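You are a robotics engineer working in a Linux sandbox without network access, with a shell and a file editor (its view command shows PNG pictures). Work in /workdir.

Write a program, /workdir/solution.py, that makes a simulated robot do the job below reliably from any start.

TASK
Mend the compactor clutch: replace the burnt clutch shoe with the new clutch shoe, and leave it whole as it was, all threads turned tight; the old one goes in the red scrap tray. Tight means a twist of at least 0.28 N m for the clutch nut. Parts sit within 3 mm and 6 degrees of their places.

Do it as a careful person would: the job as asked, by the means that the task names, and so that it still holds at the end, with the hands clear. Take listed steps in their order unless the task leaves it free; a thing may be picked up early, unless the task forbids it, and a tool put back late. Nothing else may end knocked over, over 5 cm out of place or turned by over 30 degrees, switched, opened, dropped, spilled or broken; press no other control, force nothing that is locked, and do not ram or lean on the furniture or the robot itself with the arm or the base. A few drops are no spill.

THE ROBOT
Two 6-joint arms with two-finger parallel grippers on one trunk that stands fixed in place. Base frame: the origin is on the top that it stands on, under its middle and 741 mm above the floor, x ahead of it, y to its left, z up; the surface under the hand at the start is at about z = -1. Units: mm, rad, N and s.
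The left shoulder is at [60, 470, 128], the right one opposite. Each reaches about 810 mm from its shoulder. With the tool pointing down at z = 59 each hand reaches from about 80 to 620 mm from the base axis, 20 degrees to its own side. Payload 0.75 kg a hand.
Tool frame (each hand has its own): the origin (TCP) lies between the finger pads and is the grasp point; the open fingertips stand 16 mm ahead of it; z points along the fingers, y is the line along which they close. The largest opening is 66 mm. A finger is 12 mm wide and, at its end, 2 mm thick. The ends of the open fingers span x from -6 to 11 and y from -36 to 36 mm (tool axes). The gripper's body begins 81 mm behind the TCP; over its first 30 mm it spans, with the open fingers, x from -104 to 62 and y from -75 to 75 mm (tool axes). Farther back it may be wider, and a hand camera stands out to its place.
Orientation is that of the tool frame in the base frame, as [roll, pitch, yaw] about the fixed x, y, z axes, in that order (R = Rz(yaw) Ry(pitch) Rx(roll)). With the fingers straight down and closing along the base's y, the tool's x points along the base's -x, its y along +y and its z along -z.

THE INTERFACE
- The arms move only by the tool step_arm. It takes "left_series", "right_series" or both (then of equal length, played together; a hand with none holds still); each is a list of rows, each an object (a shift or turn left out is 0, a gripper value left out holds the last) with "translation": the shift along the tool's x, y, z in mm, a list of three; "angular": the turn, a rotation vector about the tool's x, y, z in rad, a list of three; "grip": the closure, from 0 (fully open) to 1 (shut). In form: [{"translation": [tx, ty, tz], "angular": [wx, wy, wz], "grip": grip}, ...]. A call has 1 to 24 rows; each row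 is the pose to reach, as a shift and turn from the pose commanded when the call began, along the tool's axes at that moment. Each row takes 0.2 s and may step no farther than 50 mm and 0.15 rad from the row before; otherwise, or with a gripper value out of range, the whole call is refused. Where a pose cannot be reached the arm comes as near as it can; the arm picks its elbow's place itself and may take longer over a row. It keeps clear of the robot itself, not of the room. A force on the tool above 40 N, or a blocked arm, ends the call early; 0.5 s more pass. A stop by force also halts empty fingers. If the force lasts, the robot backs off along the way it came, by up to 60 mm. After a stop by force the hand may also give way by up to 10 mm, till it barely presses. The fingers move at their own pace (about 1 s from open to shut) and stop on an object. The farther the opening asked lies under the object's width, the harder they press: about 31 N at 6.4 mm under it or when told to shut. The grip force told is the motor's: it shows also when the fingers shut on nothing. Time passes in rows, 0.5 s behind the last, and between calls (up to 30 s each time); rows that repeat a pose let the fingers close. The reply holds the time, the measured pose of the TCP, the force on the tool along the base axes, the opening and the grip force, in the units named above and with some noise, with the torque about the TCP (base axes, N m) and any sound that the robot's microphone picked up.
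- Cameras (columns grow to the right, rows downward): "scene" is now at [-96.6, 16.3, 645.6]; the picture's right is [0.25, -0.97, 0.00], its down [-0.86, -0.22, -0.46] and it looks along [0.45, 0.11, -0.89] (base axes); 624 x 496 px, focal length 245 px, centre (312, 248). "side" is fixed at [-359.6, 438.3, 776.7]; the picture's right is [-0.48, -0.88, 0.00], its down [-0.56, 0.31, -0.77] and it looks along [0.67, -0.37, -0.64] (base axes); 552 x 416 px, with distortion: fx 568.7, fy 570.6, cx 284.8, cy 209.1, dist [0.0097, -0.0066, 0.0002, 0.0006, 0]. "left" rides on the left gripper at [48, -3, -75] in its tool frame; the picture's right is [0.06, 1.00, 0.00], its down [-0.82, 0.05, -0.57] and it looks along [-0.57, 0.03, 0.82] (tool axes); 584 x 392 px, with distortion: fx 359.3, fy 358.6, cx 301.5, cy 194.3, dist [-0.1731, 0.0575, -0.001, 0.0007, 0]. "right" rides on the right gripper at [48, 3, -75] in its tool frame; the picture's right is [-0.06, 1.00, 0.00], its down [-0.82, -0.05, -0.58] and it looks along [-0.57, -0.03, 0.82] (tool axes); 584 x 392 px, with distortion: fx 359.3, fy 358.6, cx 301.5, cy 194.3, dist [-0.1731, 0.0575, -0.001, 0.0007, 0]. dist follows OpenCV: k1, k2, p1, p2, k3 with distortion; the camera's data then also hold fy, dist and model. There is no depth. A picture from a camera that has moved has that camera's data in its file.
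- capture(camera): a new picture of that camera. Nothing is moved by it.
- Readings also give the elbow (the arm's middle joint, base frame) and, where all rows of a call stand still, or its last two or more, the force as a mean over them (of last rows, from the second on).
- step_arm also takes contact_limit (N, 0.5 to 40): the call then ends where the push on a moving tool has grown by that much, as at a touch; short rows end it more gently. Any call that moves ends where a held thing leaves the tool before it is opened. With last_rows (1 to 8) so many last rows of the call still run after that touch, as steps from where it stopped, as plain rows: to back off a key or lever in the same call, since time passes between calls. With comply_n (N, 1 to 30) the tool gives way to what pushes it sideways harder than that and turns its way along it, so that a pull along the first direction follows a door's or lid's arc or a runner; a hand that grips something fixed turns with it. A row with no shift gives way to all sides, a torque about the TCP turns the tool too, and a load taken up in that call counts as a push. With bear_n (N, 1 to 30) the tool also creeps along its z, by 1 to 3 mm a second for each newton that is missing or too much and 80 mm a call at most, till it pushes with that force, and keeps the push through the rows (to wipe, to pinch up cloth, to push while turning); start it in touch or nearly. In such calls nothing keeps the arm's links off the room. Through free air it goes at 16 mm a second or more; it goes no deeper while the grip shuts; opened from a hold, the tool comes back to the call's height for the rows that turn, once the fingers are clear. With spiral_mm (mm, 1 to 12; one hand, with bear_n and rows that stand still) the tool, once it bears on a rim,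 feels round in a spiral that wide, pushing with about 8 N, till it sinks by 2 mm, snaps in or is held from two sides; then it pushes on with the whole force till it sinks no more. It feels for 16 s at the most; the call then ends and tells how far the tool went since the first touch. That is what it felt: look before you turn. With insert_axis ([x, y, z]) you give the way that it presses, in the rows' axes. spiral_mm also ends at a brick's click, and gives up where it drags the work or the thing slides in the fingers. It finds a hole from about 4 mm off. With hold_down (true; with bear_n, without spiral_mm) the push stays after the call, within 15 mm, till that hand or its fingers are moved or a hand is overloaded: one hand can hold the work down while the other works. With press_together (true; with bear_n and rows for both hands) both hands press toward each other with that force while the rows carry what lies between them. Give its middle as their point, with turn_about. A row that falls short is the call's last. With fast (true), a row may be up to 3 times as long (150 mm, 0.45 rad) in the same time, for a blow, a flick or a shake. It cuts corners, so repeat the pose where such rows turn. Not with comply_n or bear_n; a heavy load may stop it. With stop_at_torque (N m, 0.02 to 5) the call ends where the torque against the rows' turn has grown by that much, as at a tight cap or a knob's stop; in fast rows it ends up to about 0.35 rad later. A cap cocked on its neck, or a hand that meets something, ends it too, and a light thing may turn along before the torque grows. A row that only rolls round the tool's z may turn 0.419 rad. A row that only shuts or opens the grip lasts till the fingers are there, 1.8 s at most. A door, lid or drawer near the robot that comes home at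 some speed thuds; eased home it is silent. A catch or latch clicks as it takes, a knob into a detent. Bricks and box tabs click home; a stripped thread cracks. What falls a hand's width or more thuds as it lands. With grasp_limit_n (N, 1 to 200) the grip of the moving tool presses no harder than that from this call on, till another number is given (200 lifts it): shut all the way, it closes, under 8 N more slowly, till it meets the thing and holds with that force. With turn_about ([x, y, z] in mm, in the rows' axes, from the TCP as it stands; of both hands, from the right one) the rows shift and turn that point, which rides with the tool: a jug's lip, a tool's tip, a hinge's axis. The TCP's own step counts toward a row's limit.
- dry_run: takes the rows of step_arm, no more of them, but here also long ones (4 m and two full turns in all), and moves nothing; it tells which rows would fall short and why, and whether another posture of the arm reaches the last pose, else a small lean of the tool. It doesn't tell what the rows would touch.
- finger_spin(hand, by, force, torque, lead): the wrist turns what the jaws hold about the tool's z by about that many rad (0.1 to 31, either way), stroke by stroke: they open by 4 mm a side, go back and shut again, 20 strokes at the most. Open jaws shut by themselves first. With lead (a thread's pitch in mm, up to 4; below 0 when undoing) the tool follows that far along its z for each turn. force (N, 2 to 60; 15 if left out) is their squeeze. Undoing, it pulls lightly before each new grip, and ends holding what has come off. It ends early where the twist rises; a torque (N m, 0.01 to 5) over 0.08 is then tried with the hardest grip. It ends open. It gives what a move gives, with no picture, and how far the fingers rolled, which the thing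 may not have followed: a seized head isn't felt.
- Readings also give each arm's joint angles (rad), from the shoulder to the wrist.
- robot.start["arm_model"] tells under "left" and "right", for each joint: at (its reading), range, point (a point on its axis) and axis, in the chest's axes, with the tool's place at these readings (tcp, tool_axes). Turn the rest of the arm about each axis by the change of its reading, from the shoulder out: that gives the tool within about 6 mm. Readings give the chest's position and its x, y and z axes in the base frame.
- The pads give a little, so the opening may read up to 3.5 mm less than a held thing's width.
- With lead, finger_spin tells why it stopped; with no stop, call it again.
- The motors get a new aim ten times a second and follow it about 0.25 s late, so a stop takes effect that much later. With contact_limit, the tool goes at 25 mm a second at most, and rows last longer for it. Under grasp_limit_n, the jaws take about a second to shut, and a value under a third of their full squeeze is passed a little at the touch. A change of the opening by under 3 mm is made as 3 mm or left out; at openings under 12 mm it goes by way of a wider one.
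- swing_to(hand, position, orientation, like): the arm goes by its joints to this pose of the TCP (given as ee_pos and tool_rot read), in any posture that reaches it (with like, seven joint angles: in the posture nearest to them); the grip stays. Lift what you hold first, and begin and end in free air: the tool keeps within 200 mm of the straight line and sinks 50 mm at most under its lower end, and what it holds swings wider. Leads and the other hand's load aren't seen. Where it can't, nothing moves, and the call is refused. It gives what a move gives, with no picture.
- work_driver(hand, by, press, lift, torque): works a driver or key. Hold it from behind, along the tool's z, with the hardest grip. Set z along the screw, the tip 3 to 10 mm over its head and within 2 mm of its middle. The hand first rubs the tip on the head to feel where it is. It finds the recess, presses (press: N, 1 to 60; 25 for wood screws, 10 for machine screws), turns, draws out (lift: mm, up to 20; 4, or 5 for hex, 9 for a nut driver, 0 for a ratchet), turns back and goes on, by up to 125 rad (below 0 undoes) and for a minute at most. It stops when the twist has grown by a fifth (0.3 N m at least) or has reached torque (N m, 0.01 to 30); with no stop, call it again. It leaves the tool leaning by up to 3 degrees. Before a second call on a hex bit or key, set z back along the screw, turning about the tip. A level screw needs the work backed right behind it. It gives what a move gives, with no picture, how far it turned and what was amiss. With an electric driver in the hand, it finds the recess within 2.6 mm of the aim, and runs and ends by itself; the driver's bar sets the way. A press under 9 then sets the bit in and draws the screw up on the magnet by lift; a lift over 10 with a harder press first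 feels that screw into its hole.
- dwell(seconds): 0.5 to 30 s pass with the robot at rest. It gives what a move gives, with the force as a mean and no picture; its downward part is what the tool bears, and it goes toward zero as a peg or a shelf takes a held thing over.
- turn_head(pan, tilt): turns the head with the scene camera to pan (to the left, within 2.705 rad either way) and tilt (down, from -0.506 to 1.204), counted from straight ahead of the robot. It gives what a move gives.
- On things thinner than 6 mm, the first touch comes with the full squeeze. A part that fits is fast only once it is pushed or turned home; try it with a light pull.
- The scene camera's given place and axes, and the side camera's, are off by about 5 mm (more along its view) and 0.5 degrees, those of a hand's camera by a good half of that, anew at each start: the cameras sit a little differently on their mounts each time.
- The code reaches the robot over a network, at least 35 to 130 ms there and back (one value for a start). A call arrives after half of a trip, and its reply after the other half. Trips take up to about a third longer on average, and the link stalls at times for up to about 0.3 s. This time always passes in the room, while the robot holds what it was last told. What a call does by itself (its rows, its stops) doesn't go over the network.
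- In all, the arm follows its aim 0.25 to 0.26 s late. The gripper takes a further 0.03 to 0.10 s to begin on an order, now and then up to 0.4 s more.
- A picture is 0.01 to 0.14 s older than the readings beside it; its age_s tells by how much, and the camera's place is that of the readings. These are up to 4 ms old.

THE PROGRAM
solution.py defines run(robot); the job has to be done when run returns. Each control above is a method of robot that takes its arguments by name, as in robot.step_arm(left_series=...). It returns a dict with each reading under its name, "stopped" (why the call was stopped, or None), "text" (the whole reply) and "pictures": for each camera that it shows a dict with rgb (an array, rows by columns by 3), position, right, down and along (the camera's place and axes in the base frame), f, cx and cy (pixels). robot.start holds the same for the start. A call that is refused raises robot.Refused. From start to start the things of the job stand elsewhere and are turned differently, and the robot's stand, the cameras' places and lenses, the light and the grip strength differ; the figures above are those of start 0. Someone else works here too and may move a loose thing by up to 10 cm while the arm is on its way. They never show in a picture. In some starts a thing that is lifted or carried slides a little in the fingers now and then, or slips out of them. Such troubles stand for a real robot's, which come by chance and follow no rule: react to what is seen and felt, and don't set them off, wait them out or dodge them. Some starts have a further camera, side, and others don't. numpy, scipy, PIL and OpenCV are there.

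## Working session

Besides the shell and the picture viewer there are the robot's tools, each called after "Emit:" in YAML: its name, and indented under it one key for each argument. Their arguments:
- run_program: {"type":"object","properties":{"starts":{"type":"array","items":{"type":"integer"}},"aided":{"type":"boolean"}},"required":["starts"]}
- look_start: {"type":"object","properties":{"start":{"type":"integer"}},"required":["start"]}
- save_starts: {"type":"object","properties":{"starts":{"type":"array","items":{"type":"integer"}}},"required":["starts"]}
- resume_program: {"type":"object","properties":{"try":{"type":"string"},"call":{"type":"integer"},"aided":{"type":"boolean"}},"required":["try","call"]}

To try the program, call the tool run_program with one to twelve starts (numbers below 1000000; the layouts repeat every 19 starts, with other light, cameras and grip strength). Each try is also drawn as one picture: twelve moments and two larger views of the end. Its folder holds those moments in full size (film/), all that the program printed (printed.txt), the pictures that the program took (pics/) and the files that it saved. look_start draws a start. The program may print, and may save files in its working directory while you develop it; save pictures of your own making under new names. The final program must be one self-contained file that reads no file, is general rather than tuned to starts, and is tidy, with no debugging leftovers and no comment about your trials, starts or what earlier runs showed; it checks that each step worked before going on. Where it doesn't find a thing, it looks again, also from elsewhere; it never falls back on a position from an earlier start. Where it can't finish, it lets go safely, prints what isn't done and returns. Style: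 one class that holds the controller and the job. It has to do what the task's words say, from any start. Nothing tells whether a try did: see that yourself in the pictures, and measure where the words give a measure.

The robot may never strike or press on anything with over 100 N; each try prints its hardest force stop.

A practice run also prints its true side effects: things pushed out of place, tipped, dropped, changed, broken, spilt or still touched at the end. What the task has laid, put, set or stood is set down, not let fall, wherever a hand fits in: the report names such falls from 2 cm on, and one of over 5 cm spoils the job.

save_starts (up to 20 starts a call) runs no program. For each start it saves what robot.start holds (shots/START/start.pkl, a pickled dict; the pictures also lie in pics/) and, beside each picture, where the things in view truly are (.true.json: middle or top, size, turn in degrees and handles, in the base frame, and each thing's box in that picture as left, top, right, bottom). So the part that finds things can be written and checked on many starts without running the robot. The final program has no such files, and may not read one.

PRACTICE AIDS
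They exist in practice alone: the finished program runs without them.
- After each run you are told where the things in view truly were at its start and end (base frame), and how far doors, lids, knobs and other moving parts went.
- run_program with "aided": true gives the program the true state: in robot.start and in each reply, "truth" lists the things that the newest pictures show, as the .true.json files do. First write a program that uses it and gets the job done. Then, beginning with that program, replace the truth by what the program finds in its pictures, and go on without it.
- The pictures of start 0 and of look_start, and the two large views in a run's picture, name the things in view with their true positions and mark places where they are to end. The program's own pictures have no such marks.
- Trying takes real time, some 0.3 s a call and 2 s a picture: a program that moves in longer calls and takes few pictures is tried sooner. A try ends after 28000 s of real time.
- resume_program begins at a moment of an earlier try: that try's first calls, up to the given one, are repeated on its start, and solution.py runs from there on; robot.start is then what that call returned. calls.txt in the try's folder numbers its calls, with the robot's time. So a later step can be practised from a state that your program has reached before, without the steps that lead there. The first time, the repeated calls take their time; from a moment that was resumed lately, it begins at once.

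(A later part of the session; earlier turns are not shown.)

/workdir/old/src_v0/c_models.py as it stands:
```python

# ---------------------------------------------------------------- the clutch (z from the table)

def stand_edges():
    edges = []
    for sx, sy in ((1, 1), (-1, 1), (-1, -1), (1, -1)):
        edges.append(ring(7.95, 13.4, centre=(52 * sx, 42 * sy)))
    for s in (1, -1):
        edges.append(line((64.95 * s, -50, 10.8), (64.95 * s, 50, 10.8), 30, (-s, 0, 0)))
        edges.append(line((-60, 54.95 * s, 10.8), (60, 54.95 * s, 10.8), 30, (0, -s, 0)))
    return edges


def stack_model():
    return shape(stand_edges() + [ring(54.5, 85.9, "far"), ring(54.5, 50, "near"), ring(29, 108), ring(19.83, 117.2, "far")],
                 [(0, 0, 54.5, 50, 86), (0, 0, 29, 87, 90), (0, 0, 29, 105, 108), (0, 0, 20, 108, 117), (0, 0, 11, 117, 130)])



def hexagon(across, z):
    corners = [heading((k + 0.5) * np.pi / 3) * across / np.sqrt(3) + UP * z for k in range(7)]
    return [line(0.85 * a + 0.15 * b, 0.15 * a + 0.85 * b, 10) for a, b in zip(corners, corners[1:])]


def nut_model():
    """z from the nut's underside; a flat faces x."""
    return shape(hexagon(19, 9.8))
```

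View /workdir/view/a.png

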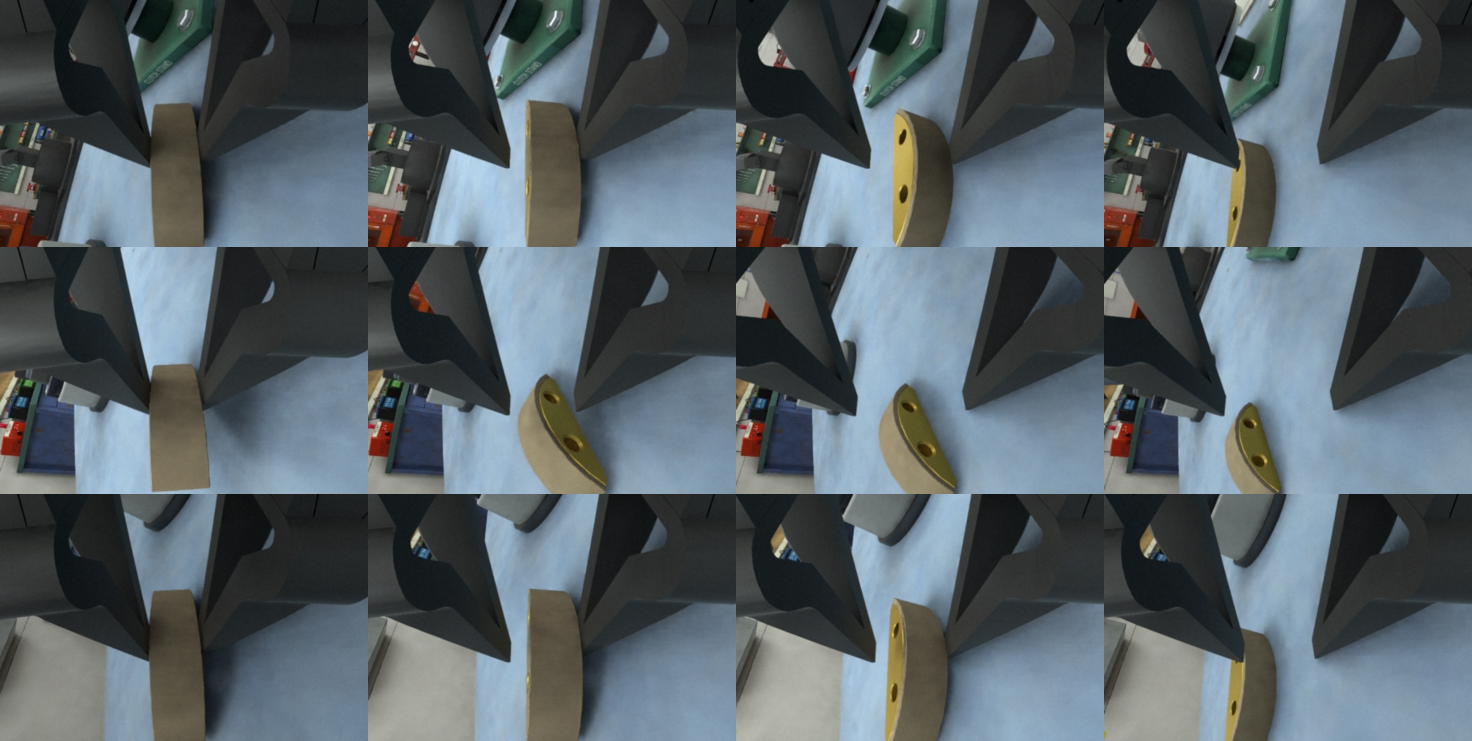

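```bash
cd /workdir && cat build.sh && wc -l src/*.py && cat src/a_head.py src/b_geom.py
```

```text
#!/bin/bash
# ./build.sh -> clean solution ; ./build.sh dev/x.py -> dev build
cd /workdir
if [ -n "$1" ]; then cat src/[a-y]_*.py dev/dev.py "$@" > solution.py; else cat src/[a-z]_*.py > solution.py; fi
python3 -m py_compile solution.py && rm -rf __pycache__
   56 src/a_head.py
  436 src/b_geom.py
  203 src/c_models.py
  310 src/d_ctrl.py
  379 src/e_look.py
  378 src/f_hand.py
   31 src/g_job.py
    4 src/z_run.py
 1797 total
"""Replace the burnt shoe of a compactor clutch.

The robot takes the stack apart (nut, washer, sheave, drum, cover), parks the parts on the table,
swaps the shoe and builds the stack up again. Where one arm cannot reach both ends of a part's
way, it leaves the part on the table for the other. Every pose comes from fitting the parts' edges
in the hand cameras' pictures; the same fits calibrate the arms, whose readings are off by some
degrees. Units are mm, rad, N and N m.
"""
from itertools import product
from types import SimpleNamespace

import cv2
import numpy as np
from scipy.ndimage import maximum_filter
from scipy.optimize import least_squares
from scipy.spatial.transform import Rotation

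UP = np.array([0.0, 0.0, 1.0])

# The arms.
TICK = 2 * np.pi / 4096                                       # resolution of the joint readings
FRICTION = np.array([5, 11, 7.5, 2.5, 2, 5]) * 1e-3           # lag of a moving joint behind its aim
JITTER = np.array([1.8, 1.3, 3.5, 1.6, 3.2, 3]) * 1e-3        # scatter of where it comes to rest
GIVE = np.array([0, 4.5, 4.0, 0, 0, 0]) * 1e-6                # a joint's sag for each N mm of load
JOINT_DOUBT = np.radians([2.0, 0.7, 0.9, 2.5, 2.5, 2.5])      # how far a joint's reading may be off
WRIST = np.array([0.0, 0.0, -200.0])                          # in the tool's frame
LIMB = 303.0                                                  # length of the upper arm and of the forearm
MAST = np.array([-15.0, 0.0, 0.0])                            # foot of the scene camera's mast
ROLL = 2.85                                                   # usable roll of the wrist, either way
TIPPING = np.radians(56)                                      # the hand's farthest sideways lean over the table
LEAN_STEP = 0.22                                              # between the leans that are tried for a grip
OPEN = 66.0
FINGERTIP = 16.0                                              # ahead of the TCP
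TIP_ROOM = 1.4                                                # left under the fingertips
# A finger's corners, y counted from its pad: the tip's two, then points on its long edges.
FINGER = np.array([[8.26, -0.1, 16], [-1.27, -0.13, 16], [-23.83, 6.27, -45],
                   [8.69, 2.43, 15], [15.65, 17.91, -20]])

# The pictures.
EDGE_NOISE = 1.0                                              # px, generous as neighbours err alike
EDGE_BLUR = 2.2                                               # px, how far an edge is felt in a search
LIKELIER = 1.12                                               # how much better a rival has to fit than the likeliest
CELL = 4.0                                                    # of the table's plan
PLAN = np.dstack(np.meshgrid(np.arange(-200, 800, CELL), np.arange(-700, 700, CELL)))

# The job; heights count from the table.
SEAT, TABLE, TRAY = "on the clutch", "on the table", "in the scrap tray"
PLATE_HALF, PLATE_TOP = np.array([65.0, 55.0]), 10.8
BOLTS = np.array([(x, y, 13.4) for x in (52, -52) for y in (42, -42)])
TRAY_HALF, TRAY_FLOOR, TRAY_RIM = np.array([80.0, 60.0]), 4.0, 35.0
HUB_TOP, PIN_TOP, SHAFT_TOP = 46.0, 60.5, 128.9
SHOE_MIDDLE = 38.4                                            # from the shaft's axis
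SHOE_HOLES = [(-1.25, 15.05), (-1.25, -15.05)]
ASKEW = 0.08                                                  # a part tilted by more doesn't lie flat
PITCH = 1.75
TIGHT, AMPLE = 0.28, 0.34                                     # the nut's twist: what is needed, what is aimed at

# ---------------------------------------------------------------- poses (4 x 4 matrices)

def pose(shift=(0, 0, 0), turn=(0, 0, 0)):
    """The pose with this shift and this rotation vector."""
    T = np.eye(4)
    T[:3, :3] = cv2.Rodrigues(np.array(turn, float))[0]
    T[:3, 3] = shift
    return T


def inverse(T):
    I = np.eye(4)
    I[:3, :3] = T[:3, :3].T
    I[:3, 3] = -T[:3, :3].T @ T[:3, 3]
    return I


def apply(T, points):
    return np.asarray(points, float) @ T[:3, :3].T + T[:3, 3]


def turn_of(T):
    return Rotation.from_matrix(T[:3, :3]).as_rotvec()


def twist_of(T):
    """Shift and rotation vector of a pose as six numbers."""
    return np.r_[T[:3, 3], turn_of(T)]


def yaw_of(T):
    return np.arctan2(T[1, 0], T[0, 0])


def tilt_of(T):
    return np.arccos(np.clip(T[2, 2], -1, 1))


def turn_between(a, b):
    """The least rotation vector that takes one direction to another."""
    axis = np.cross(a, b) + [1e-9, 0, 0]
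    return axis / np.linalg.norm(axis) * np.arctan2(np.linalg.norm(axis), a @ b)


def wrap(angle, period=2 * np.pi):
    return (angle + period / 2) % period - period / 2


def heading(angle):
    return np.array([np.cos(angle), np.sin(angle), 0.0])


def upright(place, yaw=0.0):
    return pose(place, (0, 0, yaw))


def downward(place, yaw):
    """Tool pose with the fingers straight down and the camera looking along this yaw."""
    return upright(place, yaw) @ np.diag([-1.0, 1.0, -1.0, 1.0])


def raised(T, height):
    return pose(UP * height) @ T


def apart(places, place):
    """Level distance."""
    return np.linalg.norm(np.asarray(places)[..., :2] - place[:2], axis=-1)


def within(T, half, places):
    """Which places lie in the level rectangle with these half sides about the pose."""
    return (np.abs((places[..., :2] - T[:2, 3]) @ T[:2, :2]) < half).all(-1)


def excess(value):
    return np.maximum(value, 0)


def varied(thing, **changes):
    return SimpleNamespace(**{**vars(thing), **changes})


def skirting(poses, post, radius):
    """The poses of a way, pushed out of a circle about a post as far as the way's ends allow."""
    places = np.array(poses)[:, :3, 3]
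    distances = apart(places, post)
    least = np.min([distances[k] + 0.7 * apart(places, places[k]) for k in (0, -1)], axis=0).clip(max=radius)
    shifts = (places - post) * [1, 1, 0] * (excess(least - distances) / (distances + 1e-9))[:, None]
    return [pose(shift) @ T for shift, T in zip(shifts, poses)]


def between(A, B, share):
    T = A @ pose(turn=turn_of(inverse(A) @ B) * share)
    T[:3, 3] = A[:3, 3] + (B[:3, 3] - A[:3, 3]) * share
    return T


# ---------------------------------------------------------------- arm kinematics

def forward(arm, q):
    """Tool pose at joint angles q, and its Jacobian (shift over turn)."""
    T = np.eye(4)
    points, axes = [], []
    for point, axis, angle in zip(arm.points, arm.axes, q):
        points.append(T[:3, :3] @ point + T[:3, 3])
        axes.append(T[:3, :3] @ axis)
        step = pose(turn=axis * angle)
        step[:3, 3] = point - step[:3, :3] @ point
        T = T @ step
    T = T @ arm.home
    axes = np.array(axes)
    return T, np.vstack([np.cross(axes, T[:3, 3] - np.array(points)).T, axes.T])


def backward(arm, goal, q):
    """Joint angles near q that give the pose, or None if there are none."""
    weight = np.array([1, 1, 1, 200, 200, 200.0])
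    q = np.array(q, float)
    for _ in range(40):
        T, J = forward(arm, q)
        error = np.r_[goal[:3, 3] - T[:3, 3], turn_of(goal @ inverse(T))] * weight
        if np.linalg.norm(error) < 0.005:
            return q
        J = J * weight[:, None]
        step = np.linalg.solve(J.T @ J + np.eye(6), J.T @ error)
        q += step / max(1.0, np.abs(step).max() / 0.4)
    return None


# ---------------------------------------------------------------- pictures

def view_of(picture):
    """A picture made ready for searching."""
    smooth = cv2.GaussianBlur(np.asarray(picture["rgb"], np.float32), (0, 0), 0.7)
    faint = 2.5 * max(1.0, np.median(np.linalg.norm(smooth[:, 1:] - smooth[:, :-1], axis=2)))
    clear = np.zeros(smooth.shape[:2], np.uint8)
    clear[4:-4, 4:-4] = 1
    return SimpleNamespace(
        smooth=smooth, faint=faint, clear=clear, camera=camera_pose(picture),
        focus=np.array([picture["f"], picture.get("fy", picture["f"])]),
        centre=np.array([picture["cx"], picture["cy"]]), dist=picture.get("dist", np.zeros(5)))


def edge_field(view, blur):
    """Per pixel the doubled direction of the nearby edges, of length 1 on a clear edge, and whether it is in sight."""
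    dx = cv2.Sobel(view.smooth, cv2.CV_32F, 1, 0) / 8
    dy = cv2.Sobel(view.smooth, cv2.CV_32F, 0, 1) / 8
    xx, yy, xy = (cv2.GaussianBlur((a * b).sum(2), (0, 0), blur) for a, b in ((dx, dx), (dy, dy), (dx, dy)))
    scale = xx + yy + 3.7 * view.faint ** 2 / blur
    return np.float32(np.dstack([xx - yy, 2 * xy, scale]) * (view.clear / scale)[..., None])


def camera_pose(picture):
    T = np.eye(4)
    axes = np.array([picture["right"], picture["down"], picture["along"]], float).T
    T[:3, :3] = Rotation.from_matrix(axes).as_matrix()
    T[:3, 3] = picture["position"]
    return T


def project(view, points):
    """Pixels of points that are given in the camera's frame."""
    depth = np.maximum(points[..., 2], 1.0)
    x, y = points[..., 0] / depth, points[..., 1] / depth
    k1, k2, p1, p2, k3 = view.dist
    r2 = np.minimum(x * x + y * y, 4.0)
    gain = 1 + r2 * (k1 + r2 * (k2 + r2 * k3))
    u = x * gain + 2 * p1 * x * y + p2 * (r2 + 2 * x * x)
    v = y * gain + 2 * p2 * x * y + p1 * (r2 + 2 * y * y)
    return np.stack([u, v], -1) * view.focus + view.centre


def sample(image, pixels):
    """Interpolated values of the image at an array of pixels."""
    flat = np.asarray(pixels, np.float32).reshape(-1, 2)
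    rows = np.resize(flat, ((len(flat) + 999) // 1000 + 1, 1000, 2))
    values = cv2.remap(image, rows, None, cv2.INTER_LINEAR, borderMode=cv2.BORDER_REPLICATE)
    return values.reshape(-1, *image.shape[2:])[:len(flat)].reshape(*pixels.shape[:-1], *image.shape[2:])


def in_sight(view, pixels):
    """Which pixels lie in the picture and are not masked."""
    height, width = view.clear.shape
    u = np.clip(np.round(pixels[..., 0]), 0, width - 1).astype(int)
    v = np.clip(np.round(pixels[..., 1]), 0, height - 1).astype(int)
    return view.clear[v, u] > 0


def colours_at(view, places, z):
    """The picture's colours at level places, and which of them are in sight."""
    points = np.concatenate([places[..., :2], np.full((*places.shape[:-1], 1), z)], -1)
    seen = apply(inverse(view.camera), points)
    pixels = project(view, seen)
    return sample(view.smooth, pixels), in_sight(view, pixels) & (seen[..., 2] > 20)


def kinds_at(view, z):
    """The table's plan at the level z, sorted by colour. Colours count relative to the table's own."""
    colours, shown = colours_at(view, PLAN, z)
    middle = shown & (apart(PLAN, np.array([200, 0])) < 280)
    tint = np.log((colours + 8) / (np.median(colours[middle], axis=0) + 8))
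    red, green, blue = np.moveaxis(tint, -1, 0)
    return SimpleNamespace(
        bare=shown & (tint.std(-1) < 0.055) & (np.abs(green) < 0.5),
        red=shown & (red - green > 0.65), dark=shown & (red < -0.3) & (red - green < 0.45),
        yellow=shown & (green - blue > 0.35) & (red - green < 0.55) & (green > -0.3))


def difference(view, first):
    """A view that holds 1 where the picture has changed since the first, and 0 elsewhere."""
    change = np.log((view.smooth + 8) / (first.smooth + 8))
    return varied(view, smooth=np.float32(np.abs(change - np.median(change, axis=(0, 1))).max(-1) > 0.15))


def share_around(mask, inner, outer):
    """For each cell of the plan, the share of a ring around it that the mask covers."""
    span = np.arange(-(outer // CELL), outer // CELL + 1) * CELL
    radius = np.hypot(*np.meshgrid(span, span))
    kernel = np.float32((radius >= inner) & (radius <= outer))
    return cv2.filter2D(np.float32(mask), -1, kernel / kernel.sum())


def peaks(score, size, least, count):
    """Indices of the few highest scores that lie more than size cells apart."""
    score, found = score.copy(), []
    while len(found) < count and score.max() > least:
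        row, column = np.unravel_index(score.argmax(), score.shape)
        score[max(row - size, 0):row + size + 1, max(column - size, 0):column + size + 1] = least
        found.append((row, column))
    return found


def room_in(mask):
    """For each cell of the plan, how far it lies inside the mask."""
    return cv2.distanceTransform(np.uint8(mask), cv2.DIST_L2, 5) * CELL


def relief(mask, eye):
    """How high things can be that cover the mask as seen from the eye, if their fronts lean back a little."""
    def covered(places):
        return sample(np.float32(mask), (places - PLAN[0, 0]) / CELL) > 0.5

    outward = PLAN - eye[:2]
    direction = outward / np.linalg.norm(outward, axis=-1, keepdims=True)
    heights, solid = 25.0 * mask, mask
    for z in range(10, 260, 10):
        solid = solid & covered(PLAN + outward * z / (eye[2] - z)) & covered(PLAN - direction * z / 2)
        heights += 10 * solid
    return heights


# ---------------------------------------------------------------- edge models

def ring(radius, z, side="all", centre=(0, 0), half=np.pi):
    """A level circle or arc; side tells whether its near part, its far part or all of it shows."""
    count = int(np.clip(radius * half, 28, 130))
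    angle = ((np.arange(count) + 0.5) / count * 2 - 1) * half
    out = np.c_[np.cos(angle), np.sin(angle), np.zeros(count)]
    facing = {"near": 1, "far": -1, "all": 0}[side]
    return out * radius + [*centre, z], np.cross(UP, out), out * facing


def line(start, end, count, facing=(0, 0, 0)):
    """A straight edge that shows from the side that it is facing."""
    start, end = np.array(start, float), np.array(end, float)
    points = start + (end - start) * ((np.arange(count) + 0.5) / count)[:, None]
    along = (end - start) / np.linalg.norm(end - start)
    return points, np.tile(along, (count, 1)), np.tile(np.array(facing, float), (count, 1))


def shape(edges, solids=(), screens=()):
    """Edges, and upright cylinders (x, y, radius, bottom, top) that may hide them: its own and the room's."""
    points, tangents, facing = (np.concatenate(column) for column in zip(*edges))
    return SimpleNamespace(points=points, tangents=tangents, facing=facing, solids=list(solids), screens=screens)


def moved_edges(T, model):
    return apply(T, model.points), model.tangents @ T[:3, :3].T, model.facing @ T[:3, :3].T


def moved_solids(T, solids):
    """Upright cylinders that stand for the moved ones, also where those are tilted."""
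    slant, moved = excess(np.sin(tilt_of(T)) - 0.05), []
    for x, y, radius, bottom, top in solids:
        axis = apply(T, [[x, y, bottom], [x, y, top]])
        moved.append((*axis.mean(0)[:2], np.hypot(radius, slant * (top - bottom) / 2),
                      axis[:, 2].min() - radius * slant, axis[:, 2].max() + radius * slant))
    return moved


def hidden(points, eye, solids):
    """Which points are behind one of the cylinders as seen from the eye."""
    x, y, radius, bottom, top = np.reshape(solids, (-1, 5)).T[..., None]
    x, y, z = points[:, 0] - x, points[:, 1] - y, points[:, 2]
    dx, dy, dz = (eye - points).T + 1e-9
    low, high = ((bottom + 0.3 - z) / dz).clip(0, 1), ((top - 0.3 - z) / dz).clip(0, 1)
    nearest = (-(x * dx + y * dy) / (dx * dx + dy * dy)).clip(np.minimum(low, high), np.maximum(low, high))
    return ((low != high) & ((x + dx * nearest) ** 2 + (y + dy * nearest) ** 2 < (radius - 0.4) ** 2)).any(0)


def outline(view, model, seen):
    """The model's visible edge points with their pixels and normals; seen is its pose in the camera."""
    eye = inverse(seen)[:3, 3]
    shows = ((eye - model.points) * model.facing).sum(1) >= 0
    shows &= ~hidden(model.points, eye, model.solids)
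    shows &= ~hidden(apply(view.camera @ seen, model.points), view.camera[:3, 3], model.screens)
    pixels = project(view, apply(seen, model.points))
    along = project(view, apply(seen, model.points + 0.1 * model.tangents)) - pixels
    normals = along[:, ::-1] * [-1, 1] / (np.linalg.norm(along, axis=1, keepdims=True) + 1e-9)
    cells = np.floor(pixels[shows] / 2.5) @ [1, 1e4]
    shows = np.flatnonzero(shows)[np.sort(np.unique(cells, return_index=True)[1])]       # crowded ones count once
    return model.points[shows], pixels[shows], normals[shows]


def nearest_edges(view, pixels, normals, reach):
    """For each pixel the offset along its normal to the likeliest edge, and whether there is one."""
    steps = np.arange(-reach - 1, reach + 1.01, 0.5)
    across = pixels[:, None] + normals[:, None] * steps[:, None]
    along = (normals[:, ::-1] * [-1.3, 1.3])[:, None]
    profile = sum(sample(view.smooth, across + k * along) for k in (-1, 0, 1)) / 3
    slope = np.linalg.norm(profile[:, 2:] - profile[:, :-2], axis=2)
    middle, steps = slope[:, 1:-1], steps[2:-2]
    peak = (middle >= slope[:, 2:]) & (middle > slope[:, :-2]) & (middle > view.faint)
    merit = np.where(peak, np.sqrt(middle) * np.exp(-(steps / reach) ** 2), 0)
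    best, rows = merit.argmax(1), np.arange(len(pixels))
    before, here, after = (slope[rows, best + k] for k in range(3))
    offset = steps[best] + 0.25 * (before - after) / np.minimum(before - 2 * here + after, -1e-6)
    return offset, merit.max(1) > 0


def fit_edges(view, model, guess, spread, reaches=(7, 5, 3, 2), pivot=(0, 0, 0)):
    """Refine a model's pose in the camera. spread is the doubt in its six coordinates about the pivot."""
    about = pose(pivot)
    spread = np.array(spread, float)

    def seen_at(x):
        return guess @ about @ pose(x[:3], x[3:]) @ inverse(about)

    x = np.zeros(6)
    fit = SimpleNamespace(seen=guess, support=0.0, count=0, doubt=np.diag(spread ** 2))
    for reach in reaches:
        points, pixels, normals = outline(view, model, seen_at(x))
        shown = in_sight(view, pixels)
        if shown.sum() < 12:
            return fit
        offset, found = nearest_edges(view, pixels[shown], normals[shown], reach)
        points, normals = points[shown][found], normals[shown][found]
        targets = pixels[shown][found] + normals * offset[found, None]

        def misses(x):
            return ((project(view, apply(seen_at(x), points)) - targets) * normals).sum(1)

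        for _ in range(4):
            miss = misses(x)
            J = np.array([(misses(x + d) - miss) / d.sum() for d in np.diag([.01] * 3 + [1e-4] * 3)]).T
            weight = 1 / (1 + (miss / (reach / 4)) ** 2) / EDGE_NOISE ** 2
            information = J.T @ (J * weight[:, None]) + np.diag(spread ** -2)
            x = x - np.linalg.solve(information, J.T @ (weight * miss) + x / spread ** 2)
        count = int((np.abs(misses(x)) < max(0.9, 0.3 * view.focus[0] / apply(guess, pivot)[2])).sum())
        fit = SimpleNamespace(seen=seen_at(x), support=count / shown.sum(), count=count,
                              doubt=np.linalg.inv(information))
    return fit


def edge_scores(view, field, model, guess, shifts):
    """How well the model's edges run along the picture's, at each of the shifts (in its own frame)."""
    points, _, normals = outline(view, model, guess)
    thin, weight = max(1, len(points) // 70), np.sqrt(len(points) / 100)
    points, normals = points[::thin], normals[::thin]
    doubled = np.c_[normals[:, 0] ** 2 - normals[:, 1] ** 2, 2 * normals[:, 0] * normals[:, 1]]
    pixels = project(view, np.float32(apply(guess, points)) + np.float32(shifts @ guess[:3, :3].T)[:, None])
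    found = sample(field, pixels)
    shown = np.maximum(found[..., 2].sum(1), 0.6 * len(points) + 1)
    return weight * np.einsum("spk,pk->s", found[..., :2], doubled) / shown


def best_places(places, scores, spacing, count):
    """Indices of the few best places that lie apart."""
    best = []
    for _ in range(count):
        best.append(scores.argmax())
        scores = np.where(apart(places, places[best[-1]]) < spacing, -1, scores)
    return best


def scan_edges(view, model, guess, shifts):
    """The model's best few poses among the shifts."""
    scores = edge_scores(view, edge_field(view, EDGE_BLUR), model, guess, shifts)
    spacing = 3 * EDGE_BLUR * guess[2, 3] / view.focus[0]
    return [guess @ pose(shifts[k]) for k in best_places(shifts, scores, spacing, 3)]


def grid(radius, step, levels=(0,)):
    """Level shifts within a radius, at each of the heights."""
    span = np.arange(-(radius // step), radius // step + 1) * step
    shifts = np.array(np.meshgrid(span, span, levels), float).reshape(3, -1).T
    return shifts[np.hypot(shifts[:, 0], shifts[:, 1]) <= radius]


# ---------------------------------------------------------------- the hand

def hand_points(gap):
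    """Points on the outside of the fingers, the camera and the gripper's body, in the tool's frame."""
    fingers = [(x, side * (gap / 2 + 2.4 + 0.44 * up), FINGERTIP - up)
               for up in range(0, 100, 15) for side in (1, -1) for x in (-1.3 - 0.37 * up, 8.3 + 0.2 * up)]
    camera = [(x, y, -62) for x in (35, 65) for y in (-22, 0, 22)]
    body = [(x, y, -81) for x in np.linspace(-104, 62, 12) for y in np.linspace(-75, 75, 11)]
    wrist = [(x, y, z) for x in (-45, 0, 45) for y in (-45, 0, 45) for z in (-140, -200)]
    return np.array(fingers + camera + body + wrist)


def finger_edges(gap):
    """The fingers' outlines in the tool's frame."""
    edges = []
    for side in (1, -1):
        near, far, inner, heel, outer = (FINGER + [0, gap / 2, 0]) * [1, side, 1]
        edges += [line(0.85 * near + 0.15 * far, 0.15 * near + 0.85 * far, 14),
                  line(0.97 * far + 0.03 * inner, inner, 30), line(0.97 * heel + 0.03 * outer, outer, 25)]
    return shape(edges)


def mask_fingers(view, mount, gap):
    """Take the fingers out of the part of the picture that is searched."""
    cover = np.zeros_like(view.clear)
    height, width = cover.shape
    for side in (1, -1):
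        near, far, inner, heel, outer = (FINGER + [0, gap / 2, 0]) * [1, side, 1]
        corners = [outer, heel, near, far, (far + inner) / 2, inner, inner + 0.15 * (inner - far)]
        pixels = project(view, apply(inverse(mount), corners))
        border = width * (1 + 3 * side)
        rest = [[pixels[-1, 0], 2 * height], [border, 2 * height], [border, pixels[0, 1] - 30]]
        cv2.fillPoly(cover, [np.round(np.vstack([pixels, rest])).astype(np.int32)], 1)
    view.clear[cv2.dilate(cover, np.ones((7, 7), np.uint8)) > 0] = 0
```

```bash
cd /workdir && cat src/c_models.py
```

```text
# ---------------------------------------------------------------- the clutch

def hexagon(across, z, facing=0):
    corners = [heading((k + 0.5) * np.pi / 3) * across / np.sqrt(3) + UP * z for k in range(7)]
    return [line(0.85 * a + 0.15 * b, 0.15 * a + 0.85 * b, 10, (a + b) * [facing, facing, 0])
            for a, b in zip(corners, corners[1:])]


def posts(corners, height):
    return [line((x, y, 0), (x, y, height), int(height * 0.7)) for x, y, _ in corners]


def stand_model():
    """The plate with its bolts, the hub and the shaft."""
    edges = [ring(7.95, z, centre=(x, y)) for x, y, z in BOLTS]
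    for s in (1, -1):
        edges.append(line((64.95 * s, -50, PLATE_TOP), (64.95 * s, 50, PLATE_TOP), 30, (-s, 0, 0)))
        edges.append(line((-60, 54.95 * s, PLATE_TOP), (60, 54.95 * s, PLATE_TOP), 30, (0, -s, 0)))
    return shape(edges, [(0, 0, 48.8, 38, HUB_TOP), (0, 0, 12.4, 0, 67.7), (0, 0, 9.3, 0, 112), (0, 0, 6, 0, SHAFT_TOP)])


def stack_model():
    """The whole clutch."""
    edges = [moved_edges(np.eye(4), stand_model()), ring(54.5, 85.9, "far"), ring(54.5, 50, "near"),
             ring(29, 108), ring(19.83, 117.2, "far")]
    return shape(edges, [(0, 0, 54.5, 50, 86), (0, 0, 29, 87, 90), (0, 0, 29, 105, 108), (0, 0, 20, 108, 117),
                         (0, 0, 11, 117, 130)])


def with_underside(model, edges):
    """The model with further edges that show only from below."""
    below = [(points, tangents, np.tile(-UP, (len(points), 1))) for points, tangents, _ in edges]
    return shape([moved_edges(np.eye(4), model)] + below, model.solids)


def shoe_model():
    """A shoe about the middle of its underside; x points away from the shaft."""
    half, axis, chord = np.radians(50), (-SHOE_MIDDLE, 0), 27.35
    corner, end = np.array([chord - SHOE_MIDDLE, chord * np.tan(half), 20]), heading(half) * 50 + [*axis, 20]
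    edges = [ring(50, 19.9, "all", axis, half), ring(46.65, 19.8, "all", axis, half), ring(50, 0, "near", axis, half),
             line(corner * [1, -1, 1], corner, 40), line(corner * [1, -1, 0], corner * [1, 1, 0], 30, (-1, 0, 0))]
    edges += [ring(4, 19.85, centre=hole) for hole in SHOE_HOLES]
    edges += [line(corner * [1, s, 1], end * [1, s, 1], 6) for s in (1, -1)]
    model = shape(edges + posts([corner, end, corner * [1, -1, 1], end * [1, -1, 1]], 20),
                  [(-y * y / 180, y, 11.2 - y * y / 165, 0, 20) for y in range(-32, 33, 4)])
    return with_underside(model, [(points * [1, 1, 0], *rest) for points, *rest in edges if points[0, 2] > 0])


def shoe_seat(number):
    return upright((0, 0, 0), number * 2 * np.pi / 3) @ pose((SHOE_MIDDLE, 0, HUB_TOP))


def hub_model():
    """The bare hub with its three shoes."""
    shoe, seats = shoe_model(), [shoe_seat(number) for number in range(3)]
    return shape([moved_edges(seat, shoe) for seat in seats],
                 sum((moved_solids(seat, shoe.solids) for seat in seats), stand_model().solids))


def new_hold(middle, width, depth, side=0.0, lean=1.0, pad=3.0, play=14, aim=UP, tipping=TIPPING, slack=0.65):
    """A way to hold a part, given in its own frame.

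    The fingers close on a width and reach a depth past its middle. side: from where they come,
    as an angle from z towards x. lean: how far they may lean from that. pad: where the part then
    lies along the tool's x. play: how much wider the fingers open. aim: what is to point up when
    the part is set down. tipping: how far the hand may lean for that. slack: how far the part
    topples by itself.
    """
    count = int(lean / LEAN_STEP)
    return SimpleNamespace(frame=pose(middle, (0, side, 0)), width=width, depth=depth, pad=pad, aim=np.array(aim),
                           tipping=tipping, slack=slack, opening=min(OPEN, width + play),
                           leans=np.arange(-count, count + 1) * LEAN_STEP)


def edge_hold(radius, thickness, depth):
    """The hold by the two faces of a part that stands on its edge."""
    return new_hold((radius, 0, thickness / 2), thickness, depth, np.sign(radius) * np.pi / 2, play=10)


def new_part(name, model, holds, weight, seat=None, **other):
    """A part, with its origin in the middle of its underside. The first of its holds is the usual one.

    entry: the height at which it comes free of the clutch. clearness: the share of its edges that
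    has to show in a picture. yaws: the turns at which it looks different. turns: those at which it
    is the same. two_faced: whether its outline is the same when it is turned over.
    """
    part = SimpleNamespace(
        name=name, model=model, holds=holds, weight=weight, pose=None, seat=seat and pose(UP * seat),
        radius=apart(model.points, np.zeros(2)).max(), height=model.points[:, 2].max(), entry=SHAFT_TOP,
        clearness=0.68, yaws=[0.0], turns=np.arange(12) * np.pi / 6, two_faced=False, is_shoe=False)
    return varied(part, **other)


def new_shoe(name):
    holds = [new_hold(UP * 13, 22.8, 0, play=8), edge_hold(5, 20, 4), edge_hold(-5, 20, 4),
             new_hold(UP * 7, 22.8, 0, np.pi, aim=(1, 0, 0), play=8)]
    return new_part(name, shoe_model(), holds, 1.5, entry=PIN_TOP, yaws=np.radians(np.arange(0, 360, 7.5)),
                    turns=[0.0], two_faced=True, is_shoe=True)


def stack_parts():
    """The parts that lie over the shoes, from the top down."""
    sides = hexagon(19.1, 0, 1) + posts([heading((k + 0.5) * np.pi / 3) * 10.9 for k in range(6)], 9.6)
    model = shape(sides + hexagon(19.1, 9.6) + [ring(6.24, 9.6)], [(0, 0, 9.6, 0, 9.6)])
    holds = [new_hold(UP * 4.8, 19.1, 6, pad=0.0), edge_hold(5, 9.6, 4)]
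    yield new_part("nut", with_underside(model, hexagon(19.1, 0) + [ring(6.24, 0)]), holds, 0.2, 117.2, clearness=0.6,
                   yaws=np.radians(np.arange(0, 60, 15)), turns=np.arange(6) * np.pi / 3, two_faced=True)

    model = shape([ring(19.9, 8), ring(19.9, 0, "near"), ring(6.5, 8)], [(0, 0, 19.9, 0, 8)])
    holds = [new_hold(UP * 4, 39.8, 7, side, slack=1.5) for side in (0, np.pi)] + [edge_hold(10, 8, 8)]
    yield new_part("washer", with_underside(model, [ring(19.9, 0), ring(10.8, 0)]), holds, 0.4, 109.1)

    model = shape([ring(29, 21.5), ring(16.6, 22), ring(29, 0.6, "near")], [(0, 0, 29, 0.4, 22)])
    holds = [new_hold(UP * 20, 58, 7), edge_hold(21, 22, 10)]
    yield new_part("sheave", with_underside(model, [ring(29, 0.6), ring(16.6, 0)]), holds, 3.0, 86.3, two_faced=True)

    model = shape([ring(54.45, 36.9), ring(54.45, 0, "near"), ring(15, 59.7), ring(10, 59.3), ring(15, 37.6, "near")],
                  [(0, 0, 54.4, 0, 37), (0, 0, 15, 37, 59.5)])
    holds = [new_hold(UP * 50, 30, 9, lean=1.2),
             new_hold((53.2, 0, 12), 4, 12, np.pi, play=10, aim=(0, 1, 0.04), slack=0)]
    yield new_part("drum", with_underside(model, [ring(54.45, 0)]), holds, 6.0, 49)

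    model = shape([ring(45.8, 2.2), ring(17, 15.7), ring(9.87, 15.2), ring(17, 2.8, "near")],
                  [(0, 0, 45.8, 0, 2.4), (0, 0, 17, 2, 15.4)])
    holds = [new_hold(UP * 10.5, 33.6, 5.5), edge_hold(36, 2.4, 8),
             new_hold((26, 0, 1), 37.5, 3.5, np.pi, 0.7, play=2, tipping=1.15, slack=1.4)]
    yield new_part("cover", with_underside(model, [ring(45.8, 0), ring(10.2, 0)]), holds, 2.0, 67)


def middle_of(part, T):
    return apply(T, UP * part.height / 2)


def agree(part, A, B):
    """Whether two poses of the part are known and about the same."""
    if A is None or B is None or np.linalg.norm(middle_of(part, A) - middle_of(part, B)) > 5:
        return False
    return abs(A[:3, 2] @ B[:3, 2]) > 0.96 and abs(A[2, 2] - B[2, 2]) < 1


def turned_over(part, T):
    return T @ pose(UP * part.height, (np.pi, 0, 0))


def resting(part, T):
    """The part's pose with the turn of T, resting on the level 0 with its middle over the origin."""
    return pose(-np.r_[middle_of(part, T)[:2], apply(T, part.model.points)[:, 2].min()]) @ T


def stances(part, tumbled):
    """The ways in which the part may lie: upright, or in any way at all."""
    if not tumbled:
        return [upright((0, 0, 0), yaw) for yaw in part.yaws]
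    tilts = np.arange(7 if part.two_faced else 13) * np.pi / 12
    return [resting(part, upright((0, 0, 0), turn) @ pose(turn=(tilt, 0, 0)) @ upright((0, 0, 0), yaw))
            for tilt in tilts for turn in np.linspace(0, 2 * np.pi, int(24 * np.sin(tilt)) + 1, endpoint=False)
            for yaw in part.yaws[::2]]


def countersunk(view, T):
    """Whether the upper face of a shoe in this pose has the countersinks of its underside."""
    rings = [[ring(radius, 20, centre=hole)[0] for hole in SHOE_HOLES] for radius in (5.1, 6.8)]
    sink, face = sample(view.smooth, project(view, apply(inverse(view.camera) @ T, rings)))[..., :2].mean(-1)
    return np.mean(sink / (face + 1e-3)) < 0.93


def new_grip(part, hold, tool, up, plain):
    """A grip on a part; the tool's pose and the way up are given in the part's frame.

    clear: the tool's pose when it is just clear of the part. rest: the part's pose when it is set
    down as upright as the hand can. plain: whether it can be fitted so; other grips add reach or
    right it.
    """
    back = -tool[:3, 2]
    turn = turn_between(back, hold.aim)
    left = excess(np.linalg.norm(turn) - hold.tipping)                  # this much it has to topple by itself
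    top = apply(pose(turn=-turn * left / (left + hold.tipping)), hold.aim)
    rest = resting(part, pose(turn=turn_between(top, UP)))
    sunk = excess(-apply(rest @ tool, hand_points(hold.width))[:, 2].min())
    pitch, slope, _ = np.abs(up @ tool[:3, :3])
    cost = 5 * pitch + 4 * slope + 30 * excess(slope - 0.25) + 5 * left + 20 * excess(left - hold.slack) + 0.2 * sunk
    way = UP if up is UP else back
    length = ((part.model.points - apply(tool, UP * FINGERTIP)) @ way).max() + 6
    return SimpleNamespace(pose=tool, clear=pose(way * length) @ tool, hold=hold, rest=rest, cost=cost, plain=plain)


def grips_on(part, T, seated=False):
    """The grips on a part that lies in the pose T. A seated shoe is taken with the hand tilted off the shaft."""
    tilts = [0.0] if not part.is_shoe else [0.12] if seated else [0.0, 0.12, -0.12]
    up, steepest = (T[2, :3], 0.8) if tilt_of(T) > ASKEW else (UP, 0.5)
    floor = (part.model.points @ up).min() + TIP_ROOM
    for hold, turn, tilt in product(part.holds, part.turns, tilts):
        frame = upright((0, 0, 0), turn) @ hold.frame @ pose(turn=(0, tilt, 0))
        sides = (1, -1) if part.is_shoe or hold.frame[0, 3] else (1,)
        for side, lean in product(sides, [0] if seated else hold.leans):
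            tool = frame @ downward((0, 0, 0), side * np.pi / 2) @ pose(turn=(0, lean, 0))
            tool = tool @ pose((-hold.pad, 0, hold.depth - FINGERTIP))
            if -up @ tool[:3, 2] > np.cos(steepest):
                tips = apply(tool, [(x, y * hold.width, FINGERTIP) for x in FINGER[:2, 0] for y in (0.5, -0.5)])
                tool = pose(up * excess(floor - (tips @ up).min())) @ tool
                yield new_grip(part, hold, tool, up, hold is part.holds[0] and tilt == tilts[0] and lean == 0)
```

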